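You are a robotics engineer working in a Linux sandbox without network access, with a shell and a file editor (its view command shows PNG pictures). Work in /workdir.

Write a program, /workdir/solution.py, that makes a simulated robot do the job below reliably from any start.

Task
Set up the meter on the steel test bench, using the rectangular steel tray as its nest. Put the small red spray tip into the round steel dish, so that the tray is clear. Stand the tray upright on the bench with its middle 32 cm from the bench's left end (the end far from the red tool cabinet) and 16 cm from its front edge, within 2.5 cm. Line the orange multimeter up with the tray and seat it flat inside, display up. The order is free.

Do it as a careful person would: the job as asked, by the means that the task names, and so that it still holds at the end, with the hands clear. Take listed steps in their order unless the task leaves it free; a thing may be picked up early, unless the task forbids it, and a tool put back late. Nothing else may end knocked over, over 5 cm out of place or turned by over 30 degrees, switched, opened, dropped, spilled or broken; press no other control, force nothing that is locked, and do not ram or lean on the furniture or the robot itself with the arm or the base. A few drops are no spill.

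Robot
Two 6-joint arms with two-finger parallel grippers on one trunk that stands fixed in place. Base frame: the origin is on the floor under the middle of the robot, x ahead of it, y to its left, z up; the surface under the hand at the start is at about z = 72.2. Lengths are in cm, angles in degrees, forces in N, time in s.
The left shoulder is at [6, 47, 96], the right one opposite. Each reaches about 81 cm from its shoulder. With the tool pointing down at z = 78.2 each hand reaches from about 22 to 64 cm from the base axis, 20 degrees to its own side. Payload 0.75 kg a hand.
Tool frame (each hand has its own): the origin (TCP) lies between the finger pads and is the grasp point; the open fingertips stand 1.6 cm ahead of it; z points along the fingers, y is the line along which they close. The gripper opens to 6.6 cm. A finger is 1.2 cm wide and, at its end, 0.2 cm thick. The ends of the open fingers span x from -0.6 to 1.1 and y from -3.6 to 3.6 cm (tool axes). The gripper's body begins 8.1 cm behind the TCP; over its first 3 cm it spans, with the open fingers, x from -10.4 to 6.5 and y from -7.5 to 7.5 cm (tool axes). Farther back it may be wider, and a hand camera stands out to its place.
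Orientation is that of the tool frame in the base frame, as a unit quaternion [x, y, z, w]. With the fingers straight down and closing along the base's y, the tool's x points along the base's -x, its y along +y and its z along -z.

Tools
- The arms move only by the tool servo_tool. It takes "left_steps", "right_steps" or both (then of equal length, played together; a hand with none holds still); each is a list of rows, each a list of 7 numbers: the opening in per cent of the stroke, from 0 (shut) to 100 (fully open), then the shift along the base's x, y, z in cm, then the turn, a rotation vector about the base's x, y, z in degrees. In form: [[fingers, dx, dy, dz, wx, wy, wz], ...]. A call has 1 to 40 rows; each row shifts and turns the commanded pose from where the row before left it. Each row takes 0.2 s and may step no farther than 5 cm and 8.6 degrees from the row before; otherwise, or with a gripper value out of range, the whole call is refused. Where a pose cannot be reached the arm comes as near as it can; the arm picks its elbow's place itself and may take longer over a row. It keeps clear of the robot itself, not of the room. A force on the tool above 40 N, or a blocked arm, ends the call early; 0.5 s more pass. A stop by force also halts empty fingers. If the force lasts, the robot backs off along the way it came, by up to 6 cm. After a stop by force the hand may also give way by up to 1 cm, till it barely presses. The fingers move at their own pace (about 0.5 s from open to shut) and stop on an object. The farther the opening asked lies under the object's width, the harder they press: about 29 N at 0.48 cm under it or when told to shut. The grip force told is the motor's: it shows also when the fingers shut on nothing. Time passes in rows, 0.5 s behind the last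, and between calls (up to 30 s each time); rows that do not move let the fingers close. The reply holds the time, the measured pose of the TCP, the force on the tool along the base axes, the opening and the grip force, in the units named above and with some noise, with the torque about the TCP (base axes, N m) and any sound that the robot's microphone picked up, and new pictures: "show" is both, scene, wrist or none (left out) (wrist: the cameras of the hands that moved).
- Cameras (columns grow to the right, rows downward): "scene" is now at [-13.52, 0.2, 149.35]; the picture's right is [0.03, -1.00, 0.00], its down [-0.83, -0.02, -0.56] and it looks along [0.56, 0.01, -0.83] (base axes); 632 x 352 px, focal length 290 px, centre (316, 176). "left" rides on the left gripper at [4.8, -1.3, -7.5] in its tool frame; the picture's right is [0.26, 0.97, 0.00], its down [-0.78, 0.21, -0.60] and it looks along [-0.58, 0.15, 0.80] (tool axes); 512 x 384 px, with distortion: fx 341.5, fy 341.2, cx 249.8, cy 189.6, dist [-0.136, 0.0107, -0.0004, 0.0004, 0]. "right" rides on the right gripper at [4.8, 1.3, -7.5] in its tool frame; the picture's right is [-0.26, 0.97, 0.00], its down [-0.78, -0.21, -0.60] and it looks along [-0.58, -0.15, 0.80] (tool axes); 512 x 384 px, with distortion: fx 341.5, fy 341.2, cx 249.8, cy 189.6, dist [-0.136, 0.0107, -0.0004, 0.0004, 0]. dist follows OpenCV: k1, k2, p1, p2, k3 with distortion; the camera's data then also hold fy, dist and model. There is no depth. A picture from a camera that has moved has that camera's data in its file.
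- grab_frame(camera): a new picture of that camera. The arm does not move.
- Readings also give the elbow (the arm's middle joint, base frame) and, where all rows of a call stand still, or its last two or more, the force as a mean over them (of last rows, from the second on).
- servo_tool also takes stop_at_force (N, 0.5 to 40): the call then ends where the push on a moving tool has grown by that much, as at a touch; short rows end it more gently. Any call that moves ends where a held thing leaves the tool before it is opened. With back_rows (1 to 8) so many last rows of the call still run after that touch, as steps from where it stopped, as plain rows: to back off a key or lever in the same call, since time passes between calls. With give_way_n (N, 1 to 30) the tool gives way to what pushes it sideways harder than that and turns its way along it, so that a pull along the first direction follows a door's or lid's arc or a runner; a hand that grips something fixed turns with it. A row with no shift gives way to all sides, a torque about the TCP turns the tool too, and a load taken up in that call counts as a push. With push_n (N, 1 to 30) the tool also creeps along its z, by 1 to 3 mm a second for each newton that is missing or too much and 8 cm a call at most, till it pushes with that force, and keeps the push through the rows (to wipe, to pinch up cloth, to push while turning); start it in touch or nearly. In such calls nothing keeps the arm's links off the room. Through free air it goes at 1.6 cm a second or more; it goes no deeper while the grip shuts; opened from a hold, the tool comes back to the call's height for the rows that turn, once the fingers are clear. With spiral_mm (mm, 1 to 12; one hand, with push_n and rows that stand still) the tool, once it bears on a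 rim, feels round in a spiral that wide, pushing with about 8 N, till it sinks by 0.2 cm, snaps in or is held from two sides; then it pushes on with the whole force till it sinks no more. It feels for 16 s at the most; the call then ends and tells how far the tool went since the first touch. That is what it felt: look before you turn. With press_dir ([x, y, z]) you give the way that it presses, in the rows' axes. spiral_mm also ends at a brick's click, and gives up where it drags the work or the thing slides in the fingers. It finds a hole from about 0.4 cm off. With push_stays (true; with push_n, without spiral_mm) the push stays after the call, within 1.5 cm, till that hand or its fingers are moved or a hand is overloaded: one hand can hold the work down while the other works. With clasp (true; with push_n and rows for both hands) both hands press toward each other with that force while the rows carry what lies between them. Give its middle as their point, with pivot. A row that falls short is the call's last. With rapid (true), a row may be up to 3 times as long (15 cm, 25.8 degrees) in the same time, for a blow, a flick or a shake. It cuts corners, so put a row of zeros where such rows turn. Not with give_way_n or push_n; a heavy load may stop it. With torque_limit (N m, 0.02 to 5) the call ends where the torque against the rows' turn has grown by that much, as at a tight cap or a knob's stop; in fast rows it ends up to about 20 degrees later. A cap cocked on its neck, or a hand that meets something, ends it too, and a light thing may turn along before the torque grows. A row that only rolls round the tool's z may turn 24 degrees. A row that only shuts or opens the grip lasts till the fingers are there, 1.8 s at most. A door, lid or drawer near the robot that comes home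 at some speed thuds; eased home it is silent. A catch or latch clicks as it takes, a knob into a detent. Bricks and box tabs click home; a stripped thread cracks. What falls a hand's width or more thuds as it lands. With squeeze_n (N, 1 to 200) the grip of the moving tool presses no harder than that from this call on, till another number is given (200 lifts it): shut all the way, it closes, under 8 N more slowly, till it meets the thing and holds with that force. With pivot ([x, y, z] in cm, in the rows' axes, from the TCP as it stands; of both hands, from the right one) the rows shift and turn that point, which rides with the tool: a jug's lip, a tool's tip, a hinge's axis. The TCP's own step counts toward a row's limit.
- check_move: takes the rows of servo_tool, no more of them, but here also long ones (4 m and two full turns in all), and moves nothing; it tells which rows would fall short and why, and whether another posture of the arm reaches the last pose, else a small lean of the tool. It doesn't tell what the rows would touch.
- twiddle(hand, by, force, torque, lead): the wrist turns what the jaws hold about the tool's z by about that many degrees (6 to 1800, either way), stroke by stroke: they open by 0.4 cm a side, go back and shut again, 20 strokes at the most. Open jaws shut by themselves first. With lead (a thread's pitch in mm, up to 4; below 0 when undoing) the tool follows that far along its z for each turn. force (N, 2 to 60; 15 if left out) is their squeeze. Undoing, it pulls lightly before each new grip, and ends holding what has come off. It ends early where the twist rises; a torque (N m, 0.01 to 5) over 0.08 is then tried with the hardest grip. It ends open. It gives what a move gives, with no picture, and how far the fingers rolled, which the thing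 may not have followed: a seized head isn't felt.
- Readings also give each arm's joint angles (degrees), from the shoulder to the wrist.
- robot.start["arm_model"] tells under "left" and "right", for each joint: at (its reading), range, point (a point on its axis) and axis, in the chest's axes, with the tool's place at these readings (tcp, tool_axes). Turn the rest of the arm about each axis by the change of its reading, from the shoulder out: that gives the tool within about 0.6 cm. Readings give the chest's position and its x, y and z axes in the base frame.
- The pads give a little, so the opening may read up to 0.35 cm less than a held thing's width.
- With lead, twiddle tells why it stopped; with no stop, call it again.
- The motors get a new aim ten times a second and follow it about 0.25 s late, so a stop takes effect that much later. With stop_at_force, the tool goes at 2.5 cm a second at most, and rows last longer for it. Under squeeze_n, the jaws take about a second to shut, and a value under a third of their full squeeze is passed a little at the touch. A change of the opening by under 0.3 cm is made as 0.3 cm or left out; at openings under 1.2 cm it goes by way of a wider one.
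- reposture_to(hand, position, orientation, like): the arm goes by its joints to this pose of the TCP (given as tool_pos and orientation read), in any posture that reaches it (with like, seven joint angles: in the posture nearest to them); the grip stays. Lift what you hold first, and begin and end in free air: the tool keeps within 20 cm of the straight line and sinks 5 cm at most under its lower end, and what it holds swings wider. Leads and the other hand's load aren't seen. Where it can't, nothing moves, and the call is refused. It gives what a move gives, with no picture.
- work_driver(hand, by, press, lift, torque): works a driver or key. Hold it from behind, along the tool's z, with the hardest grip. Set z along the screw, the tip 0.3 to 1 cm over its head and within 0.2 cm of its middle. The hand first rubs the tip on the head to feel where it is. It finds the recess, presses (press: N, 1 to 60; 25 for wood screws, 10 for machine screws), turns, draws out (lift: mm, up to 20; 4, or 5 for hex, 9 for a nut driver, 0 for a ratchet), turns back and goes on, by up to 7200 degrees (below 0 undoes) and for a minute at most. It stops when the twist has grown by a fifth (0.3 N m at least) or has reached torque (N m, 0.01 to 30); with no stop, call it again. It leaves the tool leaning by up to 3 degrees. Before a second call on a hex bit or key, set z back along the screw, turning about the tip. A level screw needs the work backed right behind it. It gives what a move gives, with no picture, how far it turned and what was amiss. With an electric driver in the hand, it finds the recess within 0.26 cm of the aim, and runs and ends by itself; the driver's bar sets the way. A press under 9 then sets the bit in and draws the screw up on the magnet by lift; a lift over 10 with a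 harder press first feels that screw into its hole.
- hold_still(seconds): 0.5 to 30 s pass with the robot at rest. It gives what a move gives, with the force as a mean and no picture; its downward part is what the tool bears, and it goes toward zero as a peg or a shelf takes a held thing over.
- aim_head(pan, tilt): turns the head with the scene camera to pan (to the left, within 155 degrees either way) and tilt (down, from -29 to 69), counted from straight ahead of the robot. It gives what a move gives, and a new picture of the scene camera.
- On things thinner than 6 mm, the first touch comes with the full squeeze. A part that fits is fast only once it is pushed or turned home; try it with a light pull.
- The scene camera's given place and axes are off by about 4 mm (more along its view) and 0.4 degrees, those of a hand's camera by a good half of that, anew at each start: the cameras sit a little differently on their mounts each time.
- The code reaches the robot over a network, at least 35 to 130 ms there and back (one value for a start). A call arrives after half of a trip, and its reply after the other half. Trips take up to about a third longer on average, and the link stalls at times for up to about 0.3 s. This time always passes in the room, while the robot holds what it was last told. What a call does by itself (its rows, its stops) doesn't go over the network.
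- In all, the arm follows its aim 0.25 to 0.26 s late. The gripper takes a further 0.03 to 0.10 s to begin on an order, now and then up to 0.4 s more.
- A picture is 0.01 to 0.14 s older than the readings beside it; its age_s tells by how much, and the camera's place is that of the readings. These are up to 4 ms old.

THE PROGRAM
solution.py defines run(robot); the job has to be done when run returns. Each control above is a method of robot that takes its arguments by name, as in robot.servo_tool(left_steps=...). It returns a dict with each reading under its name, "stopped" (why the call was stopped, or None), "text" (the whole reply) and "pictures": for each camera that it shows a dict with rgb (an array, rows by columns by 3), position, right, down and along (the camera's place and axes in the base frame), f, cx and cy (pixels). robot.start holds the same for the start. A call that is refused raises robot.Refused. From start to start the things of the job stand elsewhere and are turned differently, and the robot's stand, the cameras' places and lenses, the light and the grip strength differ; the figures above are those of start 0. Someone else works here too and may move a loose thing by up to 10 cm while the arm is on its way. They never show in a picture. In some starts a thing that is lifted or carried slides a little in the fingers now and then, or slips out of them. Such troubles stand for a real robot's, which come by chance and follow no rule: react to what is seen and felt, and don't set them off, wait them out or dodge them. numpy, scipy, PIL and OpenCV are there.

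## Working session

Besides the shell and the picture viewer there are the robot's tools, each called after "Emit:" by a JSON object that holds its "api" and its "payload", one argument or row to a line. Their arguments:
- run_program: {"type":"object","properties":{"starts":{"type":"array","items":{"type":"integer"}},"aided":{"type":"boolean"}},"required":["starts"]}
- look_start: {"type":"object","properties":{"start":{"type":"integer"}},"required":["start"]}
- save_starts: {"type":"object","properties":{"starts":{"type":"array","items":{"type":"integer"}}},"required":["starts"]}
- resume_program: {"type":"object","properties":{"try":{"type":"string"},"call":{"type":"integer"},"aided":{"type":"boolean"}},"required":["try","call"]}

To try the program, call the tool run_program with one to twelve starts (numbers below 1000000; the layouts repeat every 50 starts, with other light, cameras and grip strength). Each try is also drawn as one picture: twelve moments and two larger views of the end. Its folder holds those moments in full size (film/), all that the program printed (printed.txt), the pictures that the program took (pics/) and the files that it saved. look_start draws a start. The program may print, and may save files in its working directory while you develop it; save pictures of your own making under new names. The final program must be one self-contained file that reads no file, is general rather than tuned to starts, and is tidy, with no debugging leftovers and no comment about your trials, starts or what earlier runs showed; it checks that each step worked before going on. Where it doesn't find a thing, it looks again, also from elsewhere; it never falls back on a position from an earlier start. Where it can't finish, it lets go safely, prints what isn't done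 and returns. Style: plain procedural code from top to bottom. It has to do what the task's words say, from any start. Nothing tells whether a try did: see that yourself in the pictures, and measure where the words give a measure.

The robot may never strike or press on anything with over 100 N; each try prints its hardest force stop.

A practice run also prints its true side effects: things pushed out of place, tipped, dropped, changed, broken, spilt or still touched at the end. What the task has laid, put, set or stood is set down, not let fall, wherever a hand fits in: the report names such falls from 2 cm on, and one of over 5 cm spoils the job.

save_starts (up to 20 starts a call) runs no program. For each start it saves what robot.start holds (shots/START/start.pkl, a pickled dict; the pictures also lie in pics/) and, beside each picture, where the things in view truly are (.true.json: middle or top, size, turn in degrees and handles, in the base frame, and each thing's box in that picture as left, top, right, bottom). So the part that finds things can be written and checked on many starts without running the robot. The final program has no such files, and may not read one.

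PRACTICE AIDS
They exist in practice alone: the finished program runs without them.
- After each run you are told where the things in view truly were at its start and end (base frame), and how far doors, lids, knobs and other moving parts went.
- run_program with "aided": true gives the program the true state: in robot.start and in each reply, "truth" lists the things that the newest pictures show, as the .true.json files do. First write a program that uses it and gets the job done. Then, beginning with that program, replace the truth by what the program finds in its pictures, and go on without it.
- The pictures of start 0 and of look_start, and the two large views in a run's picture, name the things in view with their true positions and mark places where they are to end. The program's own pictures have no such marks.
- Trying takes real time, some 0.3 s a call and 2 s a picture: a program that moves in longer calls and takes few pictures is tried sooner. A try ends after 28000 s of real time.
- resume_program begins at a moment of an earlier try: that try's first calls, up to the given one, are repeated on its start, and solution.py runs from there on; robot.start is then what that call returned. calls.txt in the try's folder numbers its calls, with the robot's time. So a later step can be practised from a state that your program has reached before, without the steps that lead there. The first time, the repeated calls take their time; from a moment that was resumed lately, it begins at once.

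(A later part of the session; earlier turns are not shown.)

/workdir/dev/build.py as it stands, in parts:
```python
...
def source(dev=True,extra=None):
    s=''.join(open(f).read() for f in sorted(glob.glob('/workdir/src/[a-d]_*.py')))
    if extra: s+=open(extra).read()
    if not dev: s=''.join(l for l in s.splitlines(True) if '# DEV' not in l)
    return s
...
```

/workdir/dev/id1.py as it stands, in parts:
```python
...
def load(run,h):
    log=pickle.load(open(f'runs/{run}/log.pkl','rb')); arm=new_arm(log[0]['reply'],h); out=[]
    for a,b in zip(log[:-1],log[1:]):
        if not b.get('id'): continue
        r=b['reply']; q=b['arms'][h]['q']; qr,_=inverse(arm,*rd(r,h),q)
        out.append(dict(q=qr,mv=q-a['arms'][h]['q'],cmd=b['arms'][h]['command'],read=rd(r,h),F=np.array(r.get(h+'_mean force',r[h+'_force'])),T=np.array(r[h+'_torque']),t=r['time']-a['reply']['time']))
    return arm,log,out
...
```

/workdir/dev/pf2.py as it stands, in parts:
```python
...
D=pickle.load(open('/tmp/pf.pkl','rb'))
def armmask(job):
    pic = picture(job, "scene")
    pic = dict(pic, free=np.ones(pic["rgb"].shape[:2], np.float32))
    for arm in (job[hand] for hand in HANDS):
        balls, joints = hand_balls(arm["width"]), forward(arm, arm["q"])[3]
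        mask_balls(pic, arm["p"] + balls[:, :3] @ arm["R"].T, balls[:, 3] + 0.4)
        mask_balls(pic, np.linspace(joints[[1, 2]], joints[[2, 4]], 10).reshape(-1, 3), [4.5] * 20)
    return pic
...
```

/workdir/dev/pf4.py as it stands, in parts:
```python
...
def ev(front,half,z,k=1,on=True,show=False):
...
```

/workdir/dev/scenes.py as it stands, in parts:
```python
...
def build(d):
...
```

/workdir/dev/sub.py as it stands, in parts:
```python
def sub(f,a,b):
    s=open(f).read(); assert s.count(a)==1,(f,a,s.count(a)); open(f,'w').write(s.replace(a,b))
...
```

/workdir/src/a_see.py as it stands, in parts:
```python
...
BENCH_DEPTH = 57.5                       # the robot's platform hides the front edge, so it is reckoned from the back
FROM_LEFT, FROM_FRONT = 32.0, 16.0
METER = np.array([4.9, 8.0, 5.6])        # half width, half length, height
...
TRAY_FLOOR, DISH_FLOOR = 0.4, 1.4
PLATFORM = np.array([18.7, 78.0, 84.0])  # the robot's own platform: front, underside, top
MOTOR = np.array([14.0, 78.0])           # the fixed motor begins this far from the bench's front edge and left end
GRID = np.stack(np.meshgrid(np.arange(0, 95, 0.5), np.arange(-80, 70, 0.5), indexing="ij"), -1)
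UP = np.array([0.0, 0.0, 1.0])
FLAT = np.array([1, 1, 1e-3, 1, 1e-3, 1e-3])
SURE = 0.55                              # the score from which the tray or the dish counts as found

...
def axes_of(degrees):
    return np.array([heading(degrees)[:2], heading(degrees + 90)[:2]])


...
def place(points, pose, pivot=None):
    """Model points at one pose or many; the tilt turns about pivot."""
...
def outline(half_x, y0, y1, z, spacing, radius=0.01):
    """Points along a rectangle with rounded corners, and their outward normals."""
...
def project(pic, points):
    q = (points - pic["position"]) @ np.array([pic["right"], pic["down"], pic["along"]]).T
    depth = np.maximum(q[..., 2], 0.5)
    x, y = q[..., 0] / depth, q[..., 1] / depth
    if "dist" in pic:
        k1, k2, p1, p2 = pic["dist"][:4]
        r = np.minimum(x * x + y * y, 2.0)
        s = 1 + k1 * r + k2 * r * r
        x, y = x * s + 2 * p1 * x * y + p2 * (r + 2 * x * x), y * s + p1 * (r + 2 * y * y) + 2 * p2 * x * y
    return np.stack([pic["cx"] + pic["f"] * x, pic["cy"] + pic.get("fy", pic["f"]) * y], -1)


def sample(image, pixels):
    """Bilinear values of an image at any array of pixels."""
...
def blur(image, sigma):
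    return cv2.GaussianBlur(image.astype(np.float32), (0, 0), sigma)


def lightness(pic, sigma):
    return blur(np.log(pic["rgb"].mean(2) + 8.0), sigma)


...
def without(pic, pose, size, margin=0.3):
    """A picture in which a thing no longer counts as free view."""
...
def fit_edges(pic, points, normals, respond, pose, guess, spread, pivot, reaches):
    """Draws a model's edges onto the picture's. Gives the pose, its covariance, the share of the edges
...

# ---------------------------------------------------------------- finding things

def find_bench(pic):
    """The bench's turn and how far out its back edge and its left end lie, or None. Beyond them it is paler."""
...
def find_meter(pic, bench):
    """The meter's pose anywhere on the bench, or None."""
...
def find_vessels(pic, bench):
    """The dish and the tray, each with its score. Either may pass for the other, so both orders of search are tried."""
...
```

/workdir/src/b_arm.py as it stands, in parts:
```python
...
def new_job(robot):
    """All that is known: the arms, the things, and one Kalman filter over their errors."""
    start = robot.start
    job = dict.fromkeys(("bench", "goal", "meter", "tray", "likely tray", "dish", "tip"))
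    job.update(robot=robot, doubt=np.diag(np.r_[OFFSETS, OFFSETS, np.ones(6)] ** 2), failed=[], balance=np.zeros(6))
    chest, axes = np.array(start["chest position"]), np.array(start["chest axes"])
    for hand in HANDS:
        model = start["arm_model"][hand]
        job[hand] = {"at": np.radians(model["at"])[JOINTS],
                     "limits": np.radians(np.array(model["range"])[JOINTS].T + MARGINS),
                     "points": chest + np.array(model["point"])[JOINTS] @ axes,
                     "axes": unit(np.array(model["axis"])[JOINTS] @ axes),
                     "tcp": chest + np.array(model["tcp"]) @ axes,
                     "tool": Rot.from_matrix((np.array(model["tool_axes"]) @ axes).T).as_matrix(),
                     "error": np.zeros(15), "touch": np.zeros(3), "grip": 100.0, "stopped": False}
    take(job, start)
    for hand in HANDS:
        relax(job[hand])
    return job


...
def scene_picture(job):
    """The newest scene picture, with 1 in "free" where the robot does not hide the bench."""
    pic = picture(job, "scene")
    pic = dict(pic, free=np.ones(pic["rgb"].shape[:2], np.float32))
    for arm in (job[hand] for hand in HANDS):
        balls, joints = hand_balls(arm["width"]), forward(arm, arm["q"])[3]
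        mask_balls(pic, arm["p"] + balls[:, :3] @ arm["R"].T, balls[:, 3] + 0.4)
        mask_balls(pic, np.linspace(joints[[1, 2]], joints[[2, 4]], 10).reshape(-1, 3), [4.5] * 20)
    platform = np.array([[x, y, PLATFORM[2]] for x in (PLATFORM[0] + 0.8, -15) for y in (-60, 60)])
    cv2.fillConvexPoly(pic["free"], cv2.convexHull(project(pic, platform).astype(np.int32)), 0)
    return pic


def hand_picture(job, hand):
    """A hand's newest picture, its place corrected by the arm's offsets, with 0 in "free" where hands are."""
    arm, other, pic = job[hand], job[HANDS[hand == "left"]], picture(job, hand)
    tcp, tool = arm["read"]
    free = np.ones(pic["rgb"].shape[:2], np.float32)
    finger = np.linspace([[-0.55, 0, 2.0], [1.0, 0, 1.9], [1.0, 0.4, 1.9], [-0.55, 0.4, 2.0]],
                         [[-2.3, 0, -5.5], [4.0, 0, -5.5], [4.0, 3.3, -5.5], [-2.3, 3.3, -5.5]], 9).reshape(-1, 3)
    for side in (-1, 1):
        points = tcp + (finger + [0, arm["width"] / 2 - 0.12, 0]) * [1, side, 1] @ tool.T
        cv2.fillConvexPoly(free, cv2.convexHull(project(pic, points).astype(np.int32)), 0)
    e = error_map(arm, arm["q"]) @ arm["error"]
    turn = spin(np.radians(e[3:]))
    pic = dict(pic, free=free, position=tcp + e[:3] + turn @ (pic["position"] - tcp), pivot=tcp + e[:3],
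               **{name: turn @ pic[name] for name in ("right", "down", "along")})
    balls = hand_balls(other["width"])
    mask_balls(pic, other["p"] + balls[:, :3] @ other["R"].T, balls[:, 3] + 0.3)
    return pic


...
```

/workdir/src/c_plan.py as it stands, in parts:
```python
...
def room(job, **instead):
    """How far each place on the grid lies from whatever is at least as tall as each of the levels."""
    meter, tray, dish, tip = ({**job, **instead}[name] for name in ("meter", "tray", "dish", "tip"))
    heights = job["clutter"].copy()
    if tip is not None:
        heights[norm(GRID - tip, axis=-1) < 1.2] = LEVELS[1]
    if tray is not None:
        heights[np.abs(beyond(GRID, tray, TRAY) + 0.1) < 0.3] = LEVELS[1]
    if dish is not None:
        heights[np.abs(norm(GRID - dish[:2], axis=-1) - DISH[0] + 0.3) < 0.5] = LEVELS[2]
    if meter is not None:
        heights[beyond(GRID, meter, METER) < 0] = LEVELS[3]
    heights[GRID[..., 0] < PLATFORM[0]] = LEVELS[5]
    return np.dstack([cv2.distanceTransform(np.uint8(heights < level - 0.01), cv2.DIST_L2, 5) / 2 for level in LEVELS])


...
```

```bash
cd /workdir; cat dev/pf2.py; echo -------; cat dev/pf4.py; echo ------; cat dev/build.py; echo -----; cat dev/ge.py; echo ----; cat dev/rep.sh; cat dev/sub.py
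```

```text
import pickle, numpy as np, sys, io, contextlib
sys.path.insert(0,'/workdir/dev')
import build
exec(build.source(False))
np.set_printoptions(precision=2,suppress=True,linewidth=200)
D=pickle.load(open('/tmp/pf.pkl','rb'))
def armmask(job):
    pic = picture(job, "scene")
    pic = dict(pic, free=np.ones(pic["rgb"].shape[:2], np.float32))
    for arm in (job[hand] for hand in HANDS):
        balls, joints = hand_balls(arm["width"]), forward(arm, arm["q"])[3]
        mask_balls(pic, arm["p"] + balls[:, :3] @ arm["R"].T, balls[:, 3] + 0.4)
        mask_balls(pic, np.linspace(joints[[1, 2]], joints[[2, 4]], 10).reshape(-1, 3), [4.5] * 20)
    return pic
def fitp(pic,front,half,z):
    points, out = outline(front+20,-half,half,0,1.0)
    keep=points[:,0]>-15+20-0*front
    points=points[keep]-[20,0,0]+z*UP; out=out[keep]
    light=blur(pic["rgb"].mean(2),0.6)
    c=pic["position"]
    fit=fit_edges(pic,points-c,out,lambda px:np.gradient(sample(light,px),axis=1)*2,np.r_[c,0,0,0],np.r_[c,0,0,0],np.array([1,1,1,1,1,1.0]),None,[12,6,3,1.5,1.5])
    return fit
def corrected(pic,pose):
    c=pic["position"]
    R=(place(np.eye(3),pose)-pose[:3]).T
    return dict(pic,position=c+R.T@(c-pose[:3]),**{k:R.T@pic[k] for k in ("right","down","along")})
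if __name__=='__main__':
    front,half,z=map(float,sys.argv[1:4])
    rows=[]
    for n,d in D.items():
        job=dict(d['job'],reply=d['reply']); pic=armmask(job)
        f=fitp(pic,front,half,z); e=f['pose']-np.r_[pic['position'],0,0,0]
        rows.append(np.r_[e,f['view'],f['found'],np.sqrt(np.diag(f['doubt']))])
    rows=np.array(rows); print(rows[:12]); print(rows.mean(0)); print(rows.std(0)); print(rows.min(0))
-------
import sys; sys.path.insert(0,'/workdir/dev')
from pf2 import *
import os
def fitp(pic,front,half,z,spread=(0.5,0.5,0.5,0.4,0.4,0.4),k=1):
    points, out = outline(front+20,-half,half,0,0.5)
    points=points-[20,0,0]+z*UP
    keep=(points[:,0]>-18)&(np.abs(points[:,1])>49)
    points=points[keep]; out=out[keep]
    light=blur(pic["rgb"].mean(2),0.6)
    c=pic["position"]
    return fit_edges(pic,points-c,out,lambda px:np.gradient(sample(light,px),axis=1)*2,np.r_[c,0,0,0],np.r_[c,0,0,0],np.array(spread)*k,None,[9,4,2,1.5,1.5])
if not os.path.exists('/tmp/pfm.pkl'):
    M={}
    for n,d in D.items():
        job=dict(d['job'],reply=d['reply']); pic=scene_picture(job)
        b=find_bench(pic); m=find_meter(pic,b); (dish,_),(tray,_)=find_vessels(without(pic,m,METER),b)
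        M[n]=(b,m,dish,tray)
    pickle.dump(M,open('/tmp/pfm.pkl','wb'))
M=pickle.load(open('/tmp/pfm.pkl','rb'))
def remap(pic,cp,xy,h):
    ray=at_height(np.array(xy[:2]),h)-pic['position']
    A=np.array([pic[k] for k in ('right','down','along')]);B=np.array([cp[k] for k in ('right','down','along')])
    ray=B.T@(A@ray); return (cp['position']+ray*(BENCH_Z+h-cp['position'][2])/ray[2])[:2]
def ev(front,half,z,k=1,on=True,show=False):
    rows=[];P=[]
    for n,d in D.items():
        job=dict(d['job'],reply=d['reply']); pic=armmask(job); T=d['truth']
        f=fitp(pic,front,half,z,k=k); cp=corrected(pic,f['pose']) if on else pic
        P.append(np.r_[f['pose']-np.r_[pic['position'],0,0,0],f['view'],f['found']])
        b,m,dish,tray=M[n]
        bb=[v for k_,v in T.items() if 'bench' in k_][0]; g=np.array(bb.get('centre',bb.get('top'))[:2])-5
        back=remap(pic,cp,[b['back'],10],0)[0]; left=remap(pic,cp,[b['back']-13,b['left']],0)[1]
        ge=np.array([back-BENCH_DEPTH+16,left-32])-g
        te=remap(pic,cp,tray,2.1)-T['steel drip tray']['centre'][:2]
        me=remap(pic,cp,m,4.65)-T['orange multimeter']['centre'][:2]
        de=remap(pic,cp,dish,4.2)-(T.get('steel parts dish') or {'centre':[np.nan]*2})['centre'][:2]
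        rows.append(np.r_[ge-te,ge,te,me,de])
    rows=np.array(rows);P=np.array(P)
    print(front,half,z,k,on,'\n pose mean',P.mean(0),'sd',P.std(0),'min',P.min(0)[6:],'\n  mean',np.nanmean(rows,0),'\n  sd  ',np.nanstd(rows,0),'\n  max ',np.nanmax(np.abs(rows-np.nanmean(rows,0)),0))
if __name__=='__main__':
    ev(17.3,59.6,84,on=False); ev(17.3,59.6,84); ev(17.3,59.6,84,k=3)
------
import sys,re,glob
def source(dev=True,extra=None):
    s=''.join(open(f).read() for f in sorted(glob.glob('/workdir/src/[a-d]_*.py')))
    if extra: s+=open(extra).read()
    if not dev: s=''.join(l for l in s.splitlines(True) if '# DEV' not in l)
    return s
if __name__=='__main__':
    a=sys.argv[1:]
    s=source('final' not in a,next((x for x in a if x.endswith('.py')),None))
    compile(s,'solution.py','exec'); open('/workdir/solution.py','w').write(s); print(len(s.splitlines()),'lines')
-----
import pickle, numpy as np, sys
np.set_printoptions(precision=2,suppress=True,linewidth=200)
rows=[];seen=set()
for r in sys.argv[1:]:
    s=r.split('/')[1]; n=s.split('start')[1]
    if n in seen: continue
    L=pickle.load(open(r,'rb'))
    T={}
    for l in L:
        for t in l['reply'].get('truth',[]): T[t['name']]=t
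    if 'steel drip tray' not in T: continue
    j=L[-1]['job']
    if j['tray'] is None or np.linalg.norm(j['tray'][:2]-j['goal'][:2])>2: continue
    b=[v for k,v in T.items() if 'bench' in k][0]
    g=np.array(b.get('centre',b.get('top'))[:2])-5; tr=np.array(T['steel drip tray']['centre'][:2])
    seen.add(n)
    rows.append(np.r_[tr-g,j['tray'][:2]-j['goal'][:2],j['goal'][:2]-g,j['tray'][:2]-tr])
    if np.linalg.norm(tr-g)>1.1: print(s,rows[-1])
rows=np.array(rows); print(len(rows),'err | believed off | goal err | tray err'); print(rows.mean(0)); print(rows.std(0)); print(np.sort(np.linalg.norm(rows[:,:2],axis=1))[::-1][:15])
----
#!/bin/bash
# compact report of the steps of runs
for d in "$@"; do echo "=== $d"; grep -E "^==|^   push|^   effort|plan_t|carry_meter|Stop|Not done" runs/$d/dev.txt | sed -E 's/np.float64//g; s/, 72.2//g; s/, -?0.0, -?0.0//g; s/goal \[[^]]*\]//; s/^   plan_tip.*/   tip/; s/^   plan_tray/   tray/; s/(carry_meter [^{]*).*/\1/; s/(push [a-z]* \[[^]]*\]).*/\1/; s/ dish \[[^]]*\]//; s/ tip\([^)]*\)//; s/(effort [0-9.]* [0-9.]*).*/\1/' | awk '/^== t/{printf "\n%s", substr($0,6); next}{printf " %s",$0}' | tr -s ' ' | cut -c1-260; echo; done
def sub(f,a,b):
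    s=open(f).read(); assert s.count(a)==1,(f,a,s.count(a)); open(f,'w').write(s.replace(a,b))
def func(f,name,new):
    import re
    s=open(f).read(); m=re.search(r'^def %s\(.*?(?=\n\n\n|\Z)'%name,s,re.S|re.M); assert m,name
    open(f,'w').write(s[:m.start()]+new.strip('\n')+s[m.end():] if new.strip() else s[:m.start()]+s[m.end():].lstrip('\n'))
A,B,C,D=['/workdir/src/%s.py'%n for n in ('a_see','b_arm','c_plan','d_job')]
```

```bash
cd /workdir; cat > dev/pf5.py <<'E'
import sys; sys.path.insert(0,'/workdir/dev')
import pf4
from pf4 import *
REACH=[[9,4,2,1.5,1.5]]
def fitp(pic,front,half,z,spread=(0.5,0.5,0.5,0.4,0.4,0.4),k=1):
    points, out = outline(front+20,-half,half,0,0.5)
    points=points-[20,0,0]+z*UP
    keep=(points[:,0]>-18)&(np.abs(points[:,1])>49)
    points=points[keep]; out=out[keep]
    light=blur(pic["rgb"].mean(2),0.6)
    c=pic["position"]
    return fit_edges(pic,points-c,out,lambda px:np.gradient(sample(light,px),axis=1)*2,np.r_[c,0,0,0],np.r_[c,0,0,0],np.array(spread)*k,None,REACH[0])
pf4.fitp=fitp
for r in ([9,4,2,1.5,1.5],[9,6,4,3,2,1.5,1.5]):
    REACH[0]=r
    for dims in ((17.5,60,83.8),(17.6,60,84),(17.5,60,84)):
        ev(*dims,k=2)
E
python3 dev/pf5.py
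```

```text
17.5 60 83.8 2 True 
 pose mean [ 0.19 -0.03  0.07  0.01  0.08 -0.04  0.67  1.  ] sd [0.25 0.15 0.37 0.21 0.2  0.22 0.06 0.01] min [0.58 0.97] 
  mean [-0.06 -0.08 -0.33 -0.25 -0.27 -0.18 -0.07  0.09  0.15  0.06] 
  sd   [0.26 0.13 0.23 0.1  0.16 0.1  0.06 0.06 0.29 0.18] 
  max  [0.73 0.32 0.49 0.27 0.46 0.26 0.24 0.19 0.74 0.4 ]
17.6 60 84 2 True 
 pose mean [ 0.11 -0.03 -0.13  0.    0.08 -0.03  0.67  0.99] sd [0.25 0.15 0.37 0.21 0.2  0.22 0.06 0.01] min [0.56 0.96] 
  mean [ 0.06 -0.02  0.02 -0.13 -0.04 -0.11  0.15  0.06  0.46  0.09] 
  sd   [0.26 0.13 0.29 0.12 0.22 0.12 0.09 0.1  0.3  0.2 ] 
  max  [0.73 0.33 1.61 0.65 1.29 0.56 0.63 0.65 0.89 0.88]
17.5 60 84 2 True 
 pose mean [ 0.2  -0.03 -0.13  0.    0.08 -0.04  0.67  0.99] sd [0.25 0.15 0.37 0.21 0.21 0.22 0.06 0.01] min [0.58 0.96] 
  mean [ 0.04 -0.03 -0.1  -0.14 -0.14 -0.12  0.05  0.06  0.34  0.09] 
  sd   [0.26 0.13 0.29 0.12 0.21 0.12 0.09 0.1  0.3  0.2 ] 
  max  [0.72 0.32 1.59 0.65 1.28 0.56 0.62 0.65 0.87 0.88]
17.5 60 83.8 2 True 
 pose mean [ 0.19 -0.03  0.07  0.01  0.08 -0.04  0.67  1.  ] sd [0.25 0.15 0.37 0.21 0.2  0.22 0.06 0.01] min [0.58 0.97] 
  mean [-0.06 -0.07 -0.33 -0.25 -0.27 -0.18 -0.07  0.09  0.15  0.06] 
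  sd   [0.26 0.13 0.23 0.1  0.16 0.1  0.06 0.06 0.29 0.18] 
  max  [0.73 0.33 0.5  0.27 0.46 0.26 0.24 0.19 0.74 0.4 ]
17.6 60 84 2 True 
 pose mean [ 0.11 -0.03 -0.13  0.    0.08 -0.03  0.67  0.99] sd [0.25 0.15 0.37 0.22 0.2  0.22 0.06 0.01] min [0.56 0.96] 
  mean [ 0.06 -0.02  0.02 -0.13 -0.04 -0.11  0.15  0.06  0.45  0.09] 
  sd   [0.26 0.13 0.29 0.12 0.22 0.12 0.09 0.1  0.3  0.2 ] 
  max  [0.74 0.33 1.62 0.65 1.29 0.56 0.63 0.65 0.89 0.88]
17.5 60 84 2 True 
 pose mean [ 0.2  -0.03 -0.13  0.    0.08 -0.04  0.67  0.99] sd [0.25 0.15 0.37 0.21 0.21 0.22 0.06 0.01] min [0.58 0.96] 
  mean [ 0.04 -0.03 -0.1  -0.14 -0.14 -0.12  0.05  0.06  0.34  0.09] 
  sd   [0.26 0.13 0.29 0.12 0.21 0.12 0.09 0.1  0.3  0.2 ] 
  max  [0.72 0.32 1.58 0.66 1.28 0.56 0.62 0.65 0.87 0.88]
```

```bash
cd /workdir; cat > dev/pf6.py <<'E'
import sys; sys.path.insert(0,'/workdir/dev')
from pf4 import *
for n,d in D.items():
    job=dict(d['job'],reply=d['reply']); pic=armmask(job)
    a=fitp(pic,17.5,60,83.8,k=2); b=fitp(pic,17.5,60,84,k=2)
    dd=a['pose']-b['pose']
    if np.abs(dd-[0,0,0.2,0,0,0]).max()>0.05: print(n,a['pose']-np.r_[pic['position'],0,0,0],b['pose']-np.r_[pic['position'],0,0,0],a['view'],a['found'],b['view'],b['found'])
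E
python3 dev/pf6.py
```

```text
313 [0.03 0.08 0.53 0.1  0.47 0.17] [ 0.26 -0.35  0.27 -0.52  0.71 -0.2 ] 0.7043010752688172 1.0 0.7258064516129032 0.9555555555555556
```

```bash
cd /workdir; cat > dev/pf7.py <<'E'
import sys; sys.path.insert(0,'/workdir/dev')
from pf4 import *
d=D[[k for k in D if str(k)=='313'][0]]
job=dict(d['job'],reply=d['reply']); pic=armmask(job)
im=cv2.resize(pic['rgb'],None,fx=2.5,fy=2.5,interpolation=cv2.INTER_CUBIC).copy()
for z,col in ((83.8,(0,255,0)),(84,(255,0,0))):
    f=fitp(pic,17.5,60,z,k=2)
    points, out = outline(17.5+20,-60,60,0,0.5)
    points=points-[20,0,0]+z*UP
    keep=(points[:,0]>-18)&(np.abs(points[:,1])>49)
    px=project(pic,place(points[keep]-pic['position'],f['pose']))
    for p in px: cv2.circle(im,tuple(((p+0.5)*2.5-0.5).round().astype(int).tolist()),1,col,-1)
cv2.imwrite('/tmp/o.png',im[...,::-1])
E
python3 dev/pf7.py
```

```text
(no output)
```

View /tmp/o.png

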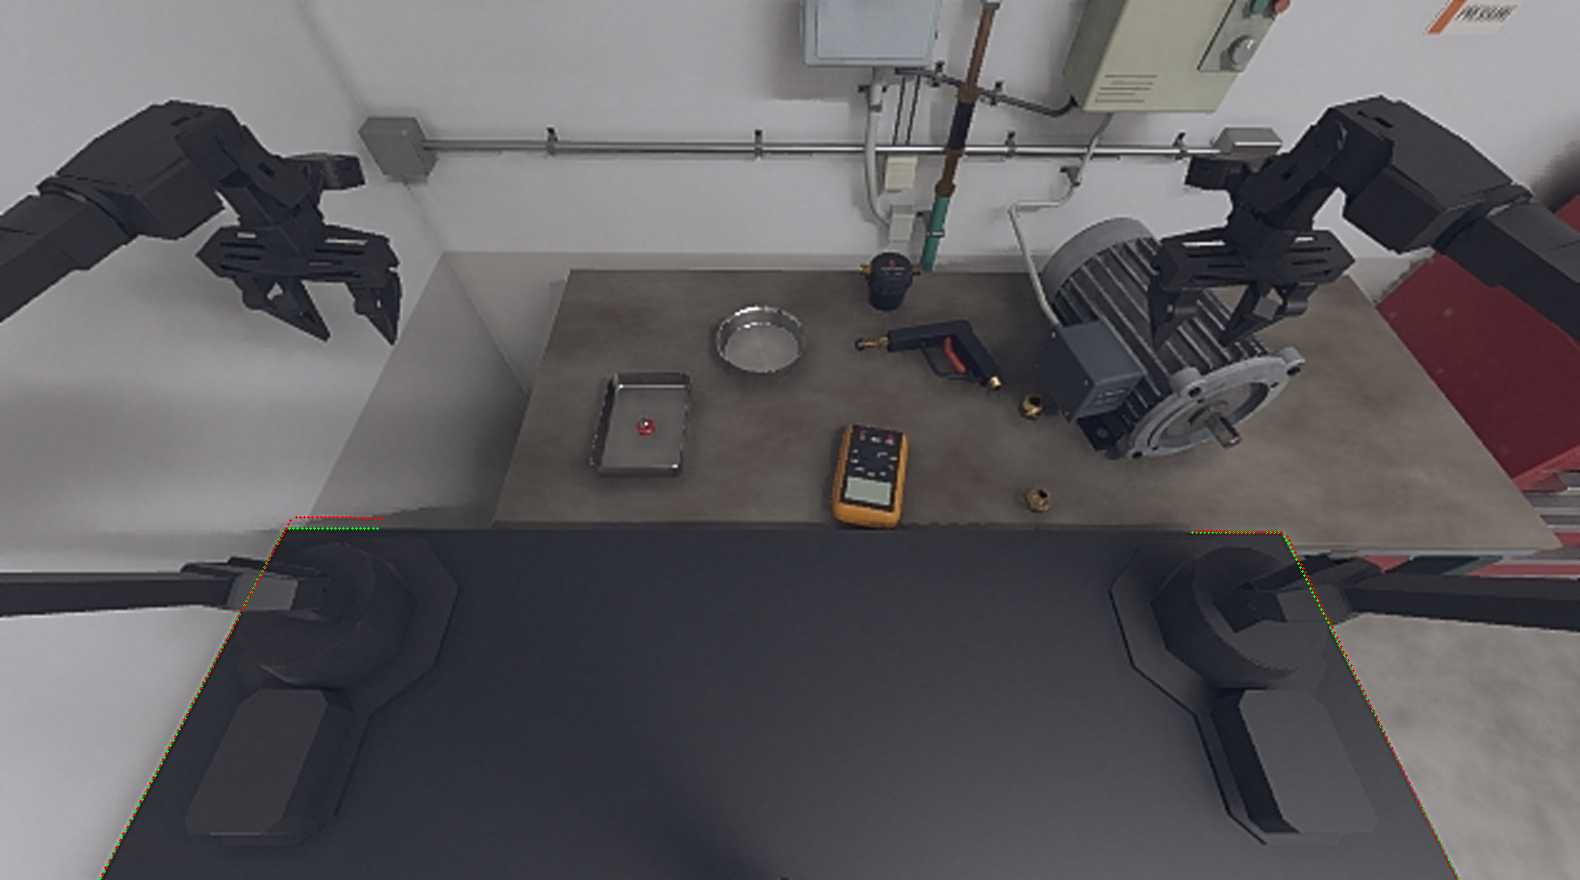

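```bash
cd /workdir; cat > dev/pf5.py <<'E'
import sys; sys.path.insert(0,'/workdir/dev')
import pf4
from pf4 import *
MODE=[0]
def fitp(pic,front,half,z,spread=(0.5,0.5,0.5,0.4,0.4,0.4),k=1):
    points, out = outline(front+20,-half,half,0,0.5)
    points=points-[20,0,0]+z*UP
    keep=(points[:,0]>-18)&(np.abs(points[:,1])>49)
    points=points[keep]; out=out[keep]
    light=blur(pic["rgb"].mean(2),0.6)
    c=pic["position"]
    def respond(px):
        p=sample(light,px)
        if MODE[0]==0: return 130*np.gradient(np.log(p+8),axis=1)
        if MODE[0]==1: return 2*np.gradient(p,axis=1)*np.exp(-np.maximum(np.pad(p,((0,0),(6,0)),'edge')[:,:-6]-p[:,:1],0)/20)
    return fit_edges(pic,points-c,out,respond,np.r_[c,0,0,0],np.r_[c,0,0,0],np.array(spread)*k,None,[9,4,2,1.5,1.5])
pf4.fitp=fitp
for r in (0,1):
    MODE[0]=r
    for dims in ((17.5,60,83.8),(17.6,60,84),(17.4,60,84.1)):
        ev(*dims,k=2)
E
python3 dev/pf5.py
```

```text
17.5 60 83.8 2 True 
 pose mean [ 0.22 -0.03  0.02  0.01  0.07 -0.01  0.67  1.  ] sd [0.25 0.15 0.37 0.21 0.2  0.22 0.06 0.01] min [0.57 0.97] 
  mean [ 0.02 -0.05 -0.17 -0.19 -0.19 -0.15 -0.    0.08  0.27  0.07] 
  sd   [0.26 0.13 0.24 0.1  0.17 0.1  0.07 0.06 0.29 0.18] 
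  max  [0.7  0.33 0.52 0.31 0.51 0.27 0.25 0.17 0.77 0.44]
17.6 60 84 2 True 
 pose mean [ 0.14 -0.03 -0.18  0.01  0.07  0.01  0.67  1.  ] sd [0.25 0.15 0.37 0.21 0.2  0.22 0.06 0.01] min [0.57 0.97] 
  mean [ 0.13  0.01  0.2  -0.08  0.06 -0.09  0.23  0.04  0.59  0.09] 
  sd   [0.26 0.13 0.24 0.1  0.17 0.1  0.07 0.06 0.29 0.17] 
  max  [0.69 0.32 0.53 0.29 0.48 0.26 0.27 0.19 0.76 0.43]
17.4 60 84.1 2 True 
 pose mean [ 0.31 -0.02 -0.28  0.01  0.07 -0.01  0.67  1.  ] sd [0.25 0.15 0.37 0.21 0.2  0.22 0.06 0.01] min [0.58 0.96] 
  mean [ 0.16  0.03  0.08 -0.04 -0.08 -0.07  0.09  0.03  0.47  0.09] 
  sd   [0.26 0.13 0.24 0.1  0.17 0.1  0.07 0.06 0.3  0.17] 
  max  [0.69 0.33 0.54 0.28 0.48 0.26 0.27 0.2  0.77 0.42]
17.5 60 83.8 2 True 
 pose mean [ 0.2  -0.03  0.05  0.01  0.07 -0.03  0.67  1.  ] sd [0.25 0.14 0.37 0.21 0.2  0.22 0.06 0.01] min [0.57 0.97] 
  mean [-0.03 -0.07 -0.28 -0.23 -0.24 -0.17 -0.05  0.09  0.19  0.06] 
  sd   [0.26 0.13 0.24 0.1  0.17 0.1  0.07 0.06 0.29 0.18] 
  max  [0.69 0.33 0.54 0.27 0.51 0.25 0.26 0.17 0.76 0.44]
17.6 60 84 2 True 
 pose mean [ 0.12 -0.03 -0.15  0.01  0.07 -0.02  0.67  1.  ] sd [0.25 0.15 0.37 0.21 0.2  0.22 0.06 0.01] min [0.57 0.97] 
  mean [ 0.08 -0.01  0.09 -0.12  0.01 -0.11  0.18  0.05  0.51  0.08] 
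  sd   [0.26 0.13 0.24 0.1  0.17 0.1  0.07 0.06 0.29 0.17] 
  max  [0.69 0.34 0.54 0.24 0.49 0.24 0.27 0.19 0.74 0.42]
17.4 60 84.1 2 True 
 pose mean [ 0.29 -0.02 -0.25  0.01  0.07 -0.04  0.67  1.  ] sd [0.26 0.14 0.37 0.21 0.2  0.22 0.06 0.01] min [0.57 0.96] 
  mean [ 0.11  0.01 -0.03 -0.09 -0.13 -0.09  0.04  0.03  0.39  0.08] 
  sd   [0.26 0.13 0.24 0.1  0.17 0.1  0.07 0.06 0.29 0.17] 
  max  [0.69 0.34 0.57 0.26 0.48 0.23 0.27 0.2  0.75 0.42]
```

```bash
cd /workdir; cp -r src /tmp/src_before_mount; grep -n "PLATFORM" src/*; python3 - <<'E'
import sys; sys.path.insert(0,'dev')
from sub import *
sub(A,"PLATFORM = np.array([18.7, 78.0, 84.0])  # the robot's own platform: front, underside, top","PLATFORM = np.array([17.5, 60.0, 83.8])  # the robot's own platform: front, half width, top")
sub(A,'''# ---------------------------------------------------------------- finding things
''','''def fit_mount(pic):
    """How the head camera truly sits: the turn and the shift, in its own axes, that bring the dark platform's
    outer edges to where its picture shows them. None of either if it does not show them."""
    points, out = outline(PLATFORM[0], -PLATFORM[1], PLATFORM[1], PLATFORM[2], 0.5)
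    outer, light = np.abs(points[:, 1]) > 49, lightness(pic, 0.6)
    given, axes = np.r_[pic["position"], 0, 0, 0], np.array([pic[name] for name in CAMERA_AXES])
    fit = fit_edges(pic, points[outer] - given[:3], out[outer],
                    lambda pixels: np.gradient(sample(light, pixels), axis=1) / 0.008,
                    given, given, np.array([1, 1, 1, 0.8, 0.8, 0.8]), None, [9, 4, 2, 1.5, 1.5])
    print("   fit_mount", fit["pose"] - given, fit["view"], fit["found"])  # DEV
    pose = fit["pose"] if fit["view"] > 0.4 and fit["found"] > 0.9 else given
    undo = place(np.eye(3), pose) - pose[:3]
    return axes @ undo.T @ axes.T, axes @ undo @ (given - pose)[:3]


# ---------------------------------------------------------------- finding things
''')
sub(A,'''SURE = 0.55 ''','''CAMERA_AXES = ("right", "down", "along")
SURE = 0.55 ''')
sub(A,'''np.array([pic["right"], pic["down"], pic["along"]]).T''','''np.array([pic[name] for name in CAMERA_AXES]).T''')
sub(B,'''for name in ("right", "down", "along")})''','''for name in CAMERA_AXES})''')
sub(B,'''("bench", "goal",''','''("mount", "bench", "goal",''')
sub(B,'''    platform = np.array([[x, y, PLATFORM[2]] for x in (PLATFORM[0] + 0.8, -15) for y in (-60, 60)])
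''','''    turn, shift = job["mount"] = job["mount"] or fit_mount(pic)
    axes = np.array([pic[name] for name in CAMERA_AXES])
    pic.update(zip(CAMERA_AXES, turn @ axes), position=pic["position"] + shift @ axes)
    platform = (PLATFORM + [2, 0, 0.2]) * [[x, y, 1] for x in (1, -0.8) for y in (-1, 1)]
''')
sub(B,'''"""The newest scene picture, with 1 in "free" where the robot does not hide the bench."""''','''"""The newest scene picture, corrected for its mount, with 1 in "free" where the robot does not hide the bench."""''')
sub(C,"heights[GRID[..., 0] < PLATFORM[0]]","heights[GRID[..., 0] < PLATFORM[0] + 1.2]")
E
cat > dev/pf8.py <<'E'
import pickle, numpy as np, sys
sys.path.insert(0,'/workdir/dev')
import build
exec(build.source(False))
np.set_printoptions(precision=2,suppress=True,linewidth=200)
D=pickle.load(open('/tmp/pf.pkl','rb'))
rows=[]
for n,d in list(D.items())[int(sys.argv[1])::2]:
    job=dict(d['job'],reply=d['reply'],mount=None); pic=scene_picture(job); T=d['truth']
    b=find_bench(pic); m=find_meter(pic,b); (dish,_),(tray,_)=find_vessels(without(pic,m,METER),b)
    bb=[v for k_,v in T.items() if 'bench' in k_][0]; g=np.array(bb.get('centre',bb.get('top'))[:2])-5
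    goal = np.array([b["back"] - BENCH_DEPTH + FROM_FRONT, b["left"] - FROM_LEFT]) @ axes_of(b["turn"])
    ge=goal-g; te=tray[:2]-T['steel drip tray']['centre'][:2]; me=m[:2]-T['orange multimeter']['centre'][:2]
    de=dish[:2]-(T.get('steel parts dish') or {'centre':[np.nan]*2})['centre'][:2]
    rows.append(np.r_[ge-te,ge,te,me,de,b['turn'],norm(job['mount'][1])])
rows=np.array(rows)
print('  mean',np.nanmean(rows,0),'\n  sd  ',np.nanstd(rows,0),'\n  max ',np.nanmax(np.abs(rows),0),'\n min',np.nanmin(np.abs(rows),0))
E
python3 dev/pf8.py 0 > /tmp/a0 & python3 dev/pf8.py 1; wait; cat /tmp/a0
```

```text
src/a_see.py:28:PLATFORM = np.array([18.7, 78.0, 84.0])  # the robot's own platform: front, underside, top
src/b_arm.py:244:    platform = np.array([[x, y, PLATFORM[2]] for x in (PLATFORM[0] + 0.8, -15) for y in (-60, 60)])
src/c_plan.py:36:    heights[GRID[..., 0] < PLATFORM[0]] = LEVELS[5]
  mean [-0.04 -0.06 -0.21 -0.23 -0.17 -0.18  0.02  0.1   0.19  0.08  0.    0.37] 
  sd   [0.32 0.16 0.57 0.3  0.37 0.22 0.29 0.16 0.39 0.25 0.   0.28] 
  max  [1.17 0.55 2.75 1.   1.58 0.82 1.36 0.69 1.48 1.08 0.   1.15] 
 min [0.   0.   0.   0.25 0.01 0.02 0.   0.02 0.   0.   0.   0.  ]
  mean [-0.03 -0.04 -0.18 -0.14 -0.16 -0.09  0.04  0.13  0.25  0.09  0.    0.33] 
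  sd   [0.26 0.15 0.42 0.28 0.32 0.23 0.28 0.18 0.43 0.29 0.   0.26] 
  max  [0.77 0.34 1.25 0.75 0.84 0.57 0.99 0.74 1.2  1.17 0.   0.99] 
 min [0.   0.01 0.   0.   0.   0.   0.01 0.01 0.   0.   0.   0.  ]
```

```bash
cd /workdir; cat > dev/pf9.py <<'E'
import pickle, numpy as np, sys
sys.path.insert(0,'/workdir/dev')
import build
exec(build.source(True))
D=pickle.load(open('/tmp/pf.pkl','rb'))
for n,d in list(D.items())[:14]:
    job=dict(d['job'],reply=d['reply'],mount=None); pic=scene_picture(job)
E
python3 dev/pf9.py
```

```text
   fit_mount [ 0.19 -0.04 -0.07  0.18 -0.07  0.04] 0.5219298245614035 0.9663865546218487
   fit_mount [ 0.06 -0.16 -0.98 -0.11 -0.16  0.3 ] 0.5394736842105263 1.0
   fit_mount [ 0.33 -0.3   0.06 -0.59  0.12  0.03] 0.5394736842105263 1.0
   fit_mount [0.02 0.03 0.53 0.14 0.49 0.18] 0.5789473684210527 1.0
   fit_mount [ 0.25 -0.02  0.5  -0.06  0.16  0.1 ] 0.793859649122807 0.7679558011049724
   fit_mount [ 0.66 -0.   -0.49  0.09  0.12 -0.42] 0.5526315789473685 1.0
   fit_mount [ 0.62  0.15  0.29  0.44  0.27 -0.61] 0.5219298245614035 1.0
   fit_mount [ 0.44  0.19 -0.08 -0.48  0.5  -0.11] 0.5964912280701754 1.0
   fit_mount [ 0.45  0.03 -0.09  0.3  -0.04 -0.32] 0.5175438596491229 1.0
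   fit_mount [ 0.28  0.03  0.08 -0.14  0.15 -0.28] 0.5614035087719298 1.0
   fit_mount [ 0.38 -0.12  0.22 -0.11 -0.19 -0.15] 0.5 1.0
   fit_mount [ 0.19 -0.04  0.35  0.06 -0.12  0.18] 0.5043859649122807 0.9739130434782609
   fit_mount [ 0.02  0.15 -0.2   0.09  0.13  0.46] 0.5 1.0
   fit_mount [-0.38 -0.3   0.45 -0.09  0.11 -0.05] 0.5482456140350878 1.0
```

```bash
cd /workdir; python3 - <<'E'
import sys; sys.path.insert(0,'dev')
from sub import *
sub(A,"outer, light = np.abs(points[:, 1]) > 49, lightness(pic, 0.6)","outer, light = (np.abs(points[:, 1]) > 49) & (out[:, 0] > -0.5), lightness(pic, 0.6)")
E
python3 dev/pf8.py 0 > /tmp/a0 & python3 dev/pf8.py 1; wait; cat /tmp/a0; python3 dev/build.py
```

```text
  mean [-0.06 -0.06 -0.32 -0.26 -0.27 -0.19 -0.07  0.09  0.15  0.09  0.    0.48] 
  sd   [0.26 0.11 0.21 0.04 0.15 0.09 0.07 0.06 0.32 0.16 0.   0.25] 
  max  [0.61 0.43 1.   0.5  0.57 0.38 0.31 0.23 0.61 0.38 0.   1.15] 
 min [0.   0.   0.   0.25 0.02 0.02 0.   0.02 0.   0.   0.   0.07]
  mean [-0.05 -0.08 -0.3  -0.23 -0.25 -0.16 -0.04  0.08  0.16  0.01  0.    0.44] 
  sd   [0.23 0.13 0.23 0.06 0.17 0.11 0.07 0.06 0.25 0.18 0.   0.2 ] 
  max  [0.77 0.34 0.75 0.25 0.67 0.39 0.19 0.2  0.84 0.43 0.   0.99] 
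 min [0.   0.01 0.   0.   0.   0.   0.   0.01 0.   0.   0.   0.06]
1531 lines
```

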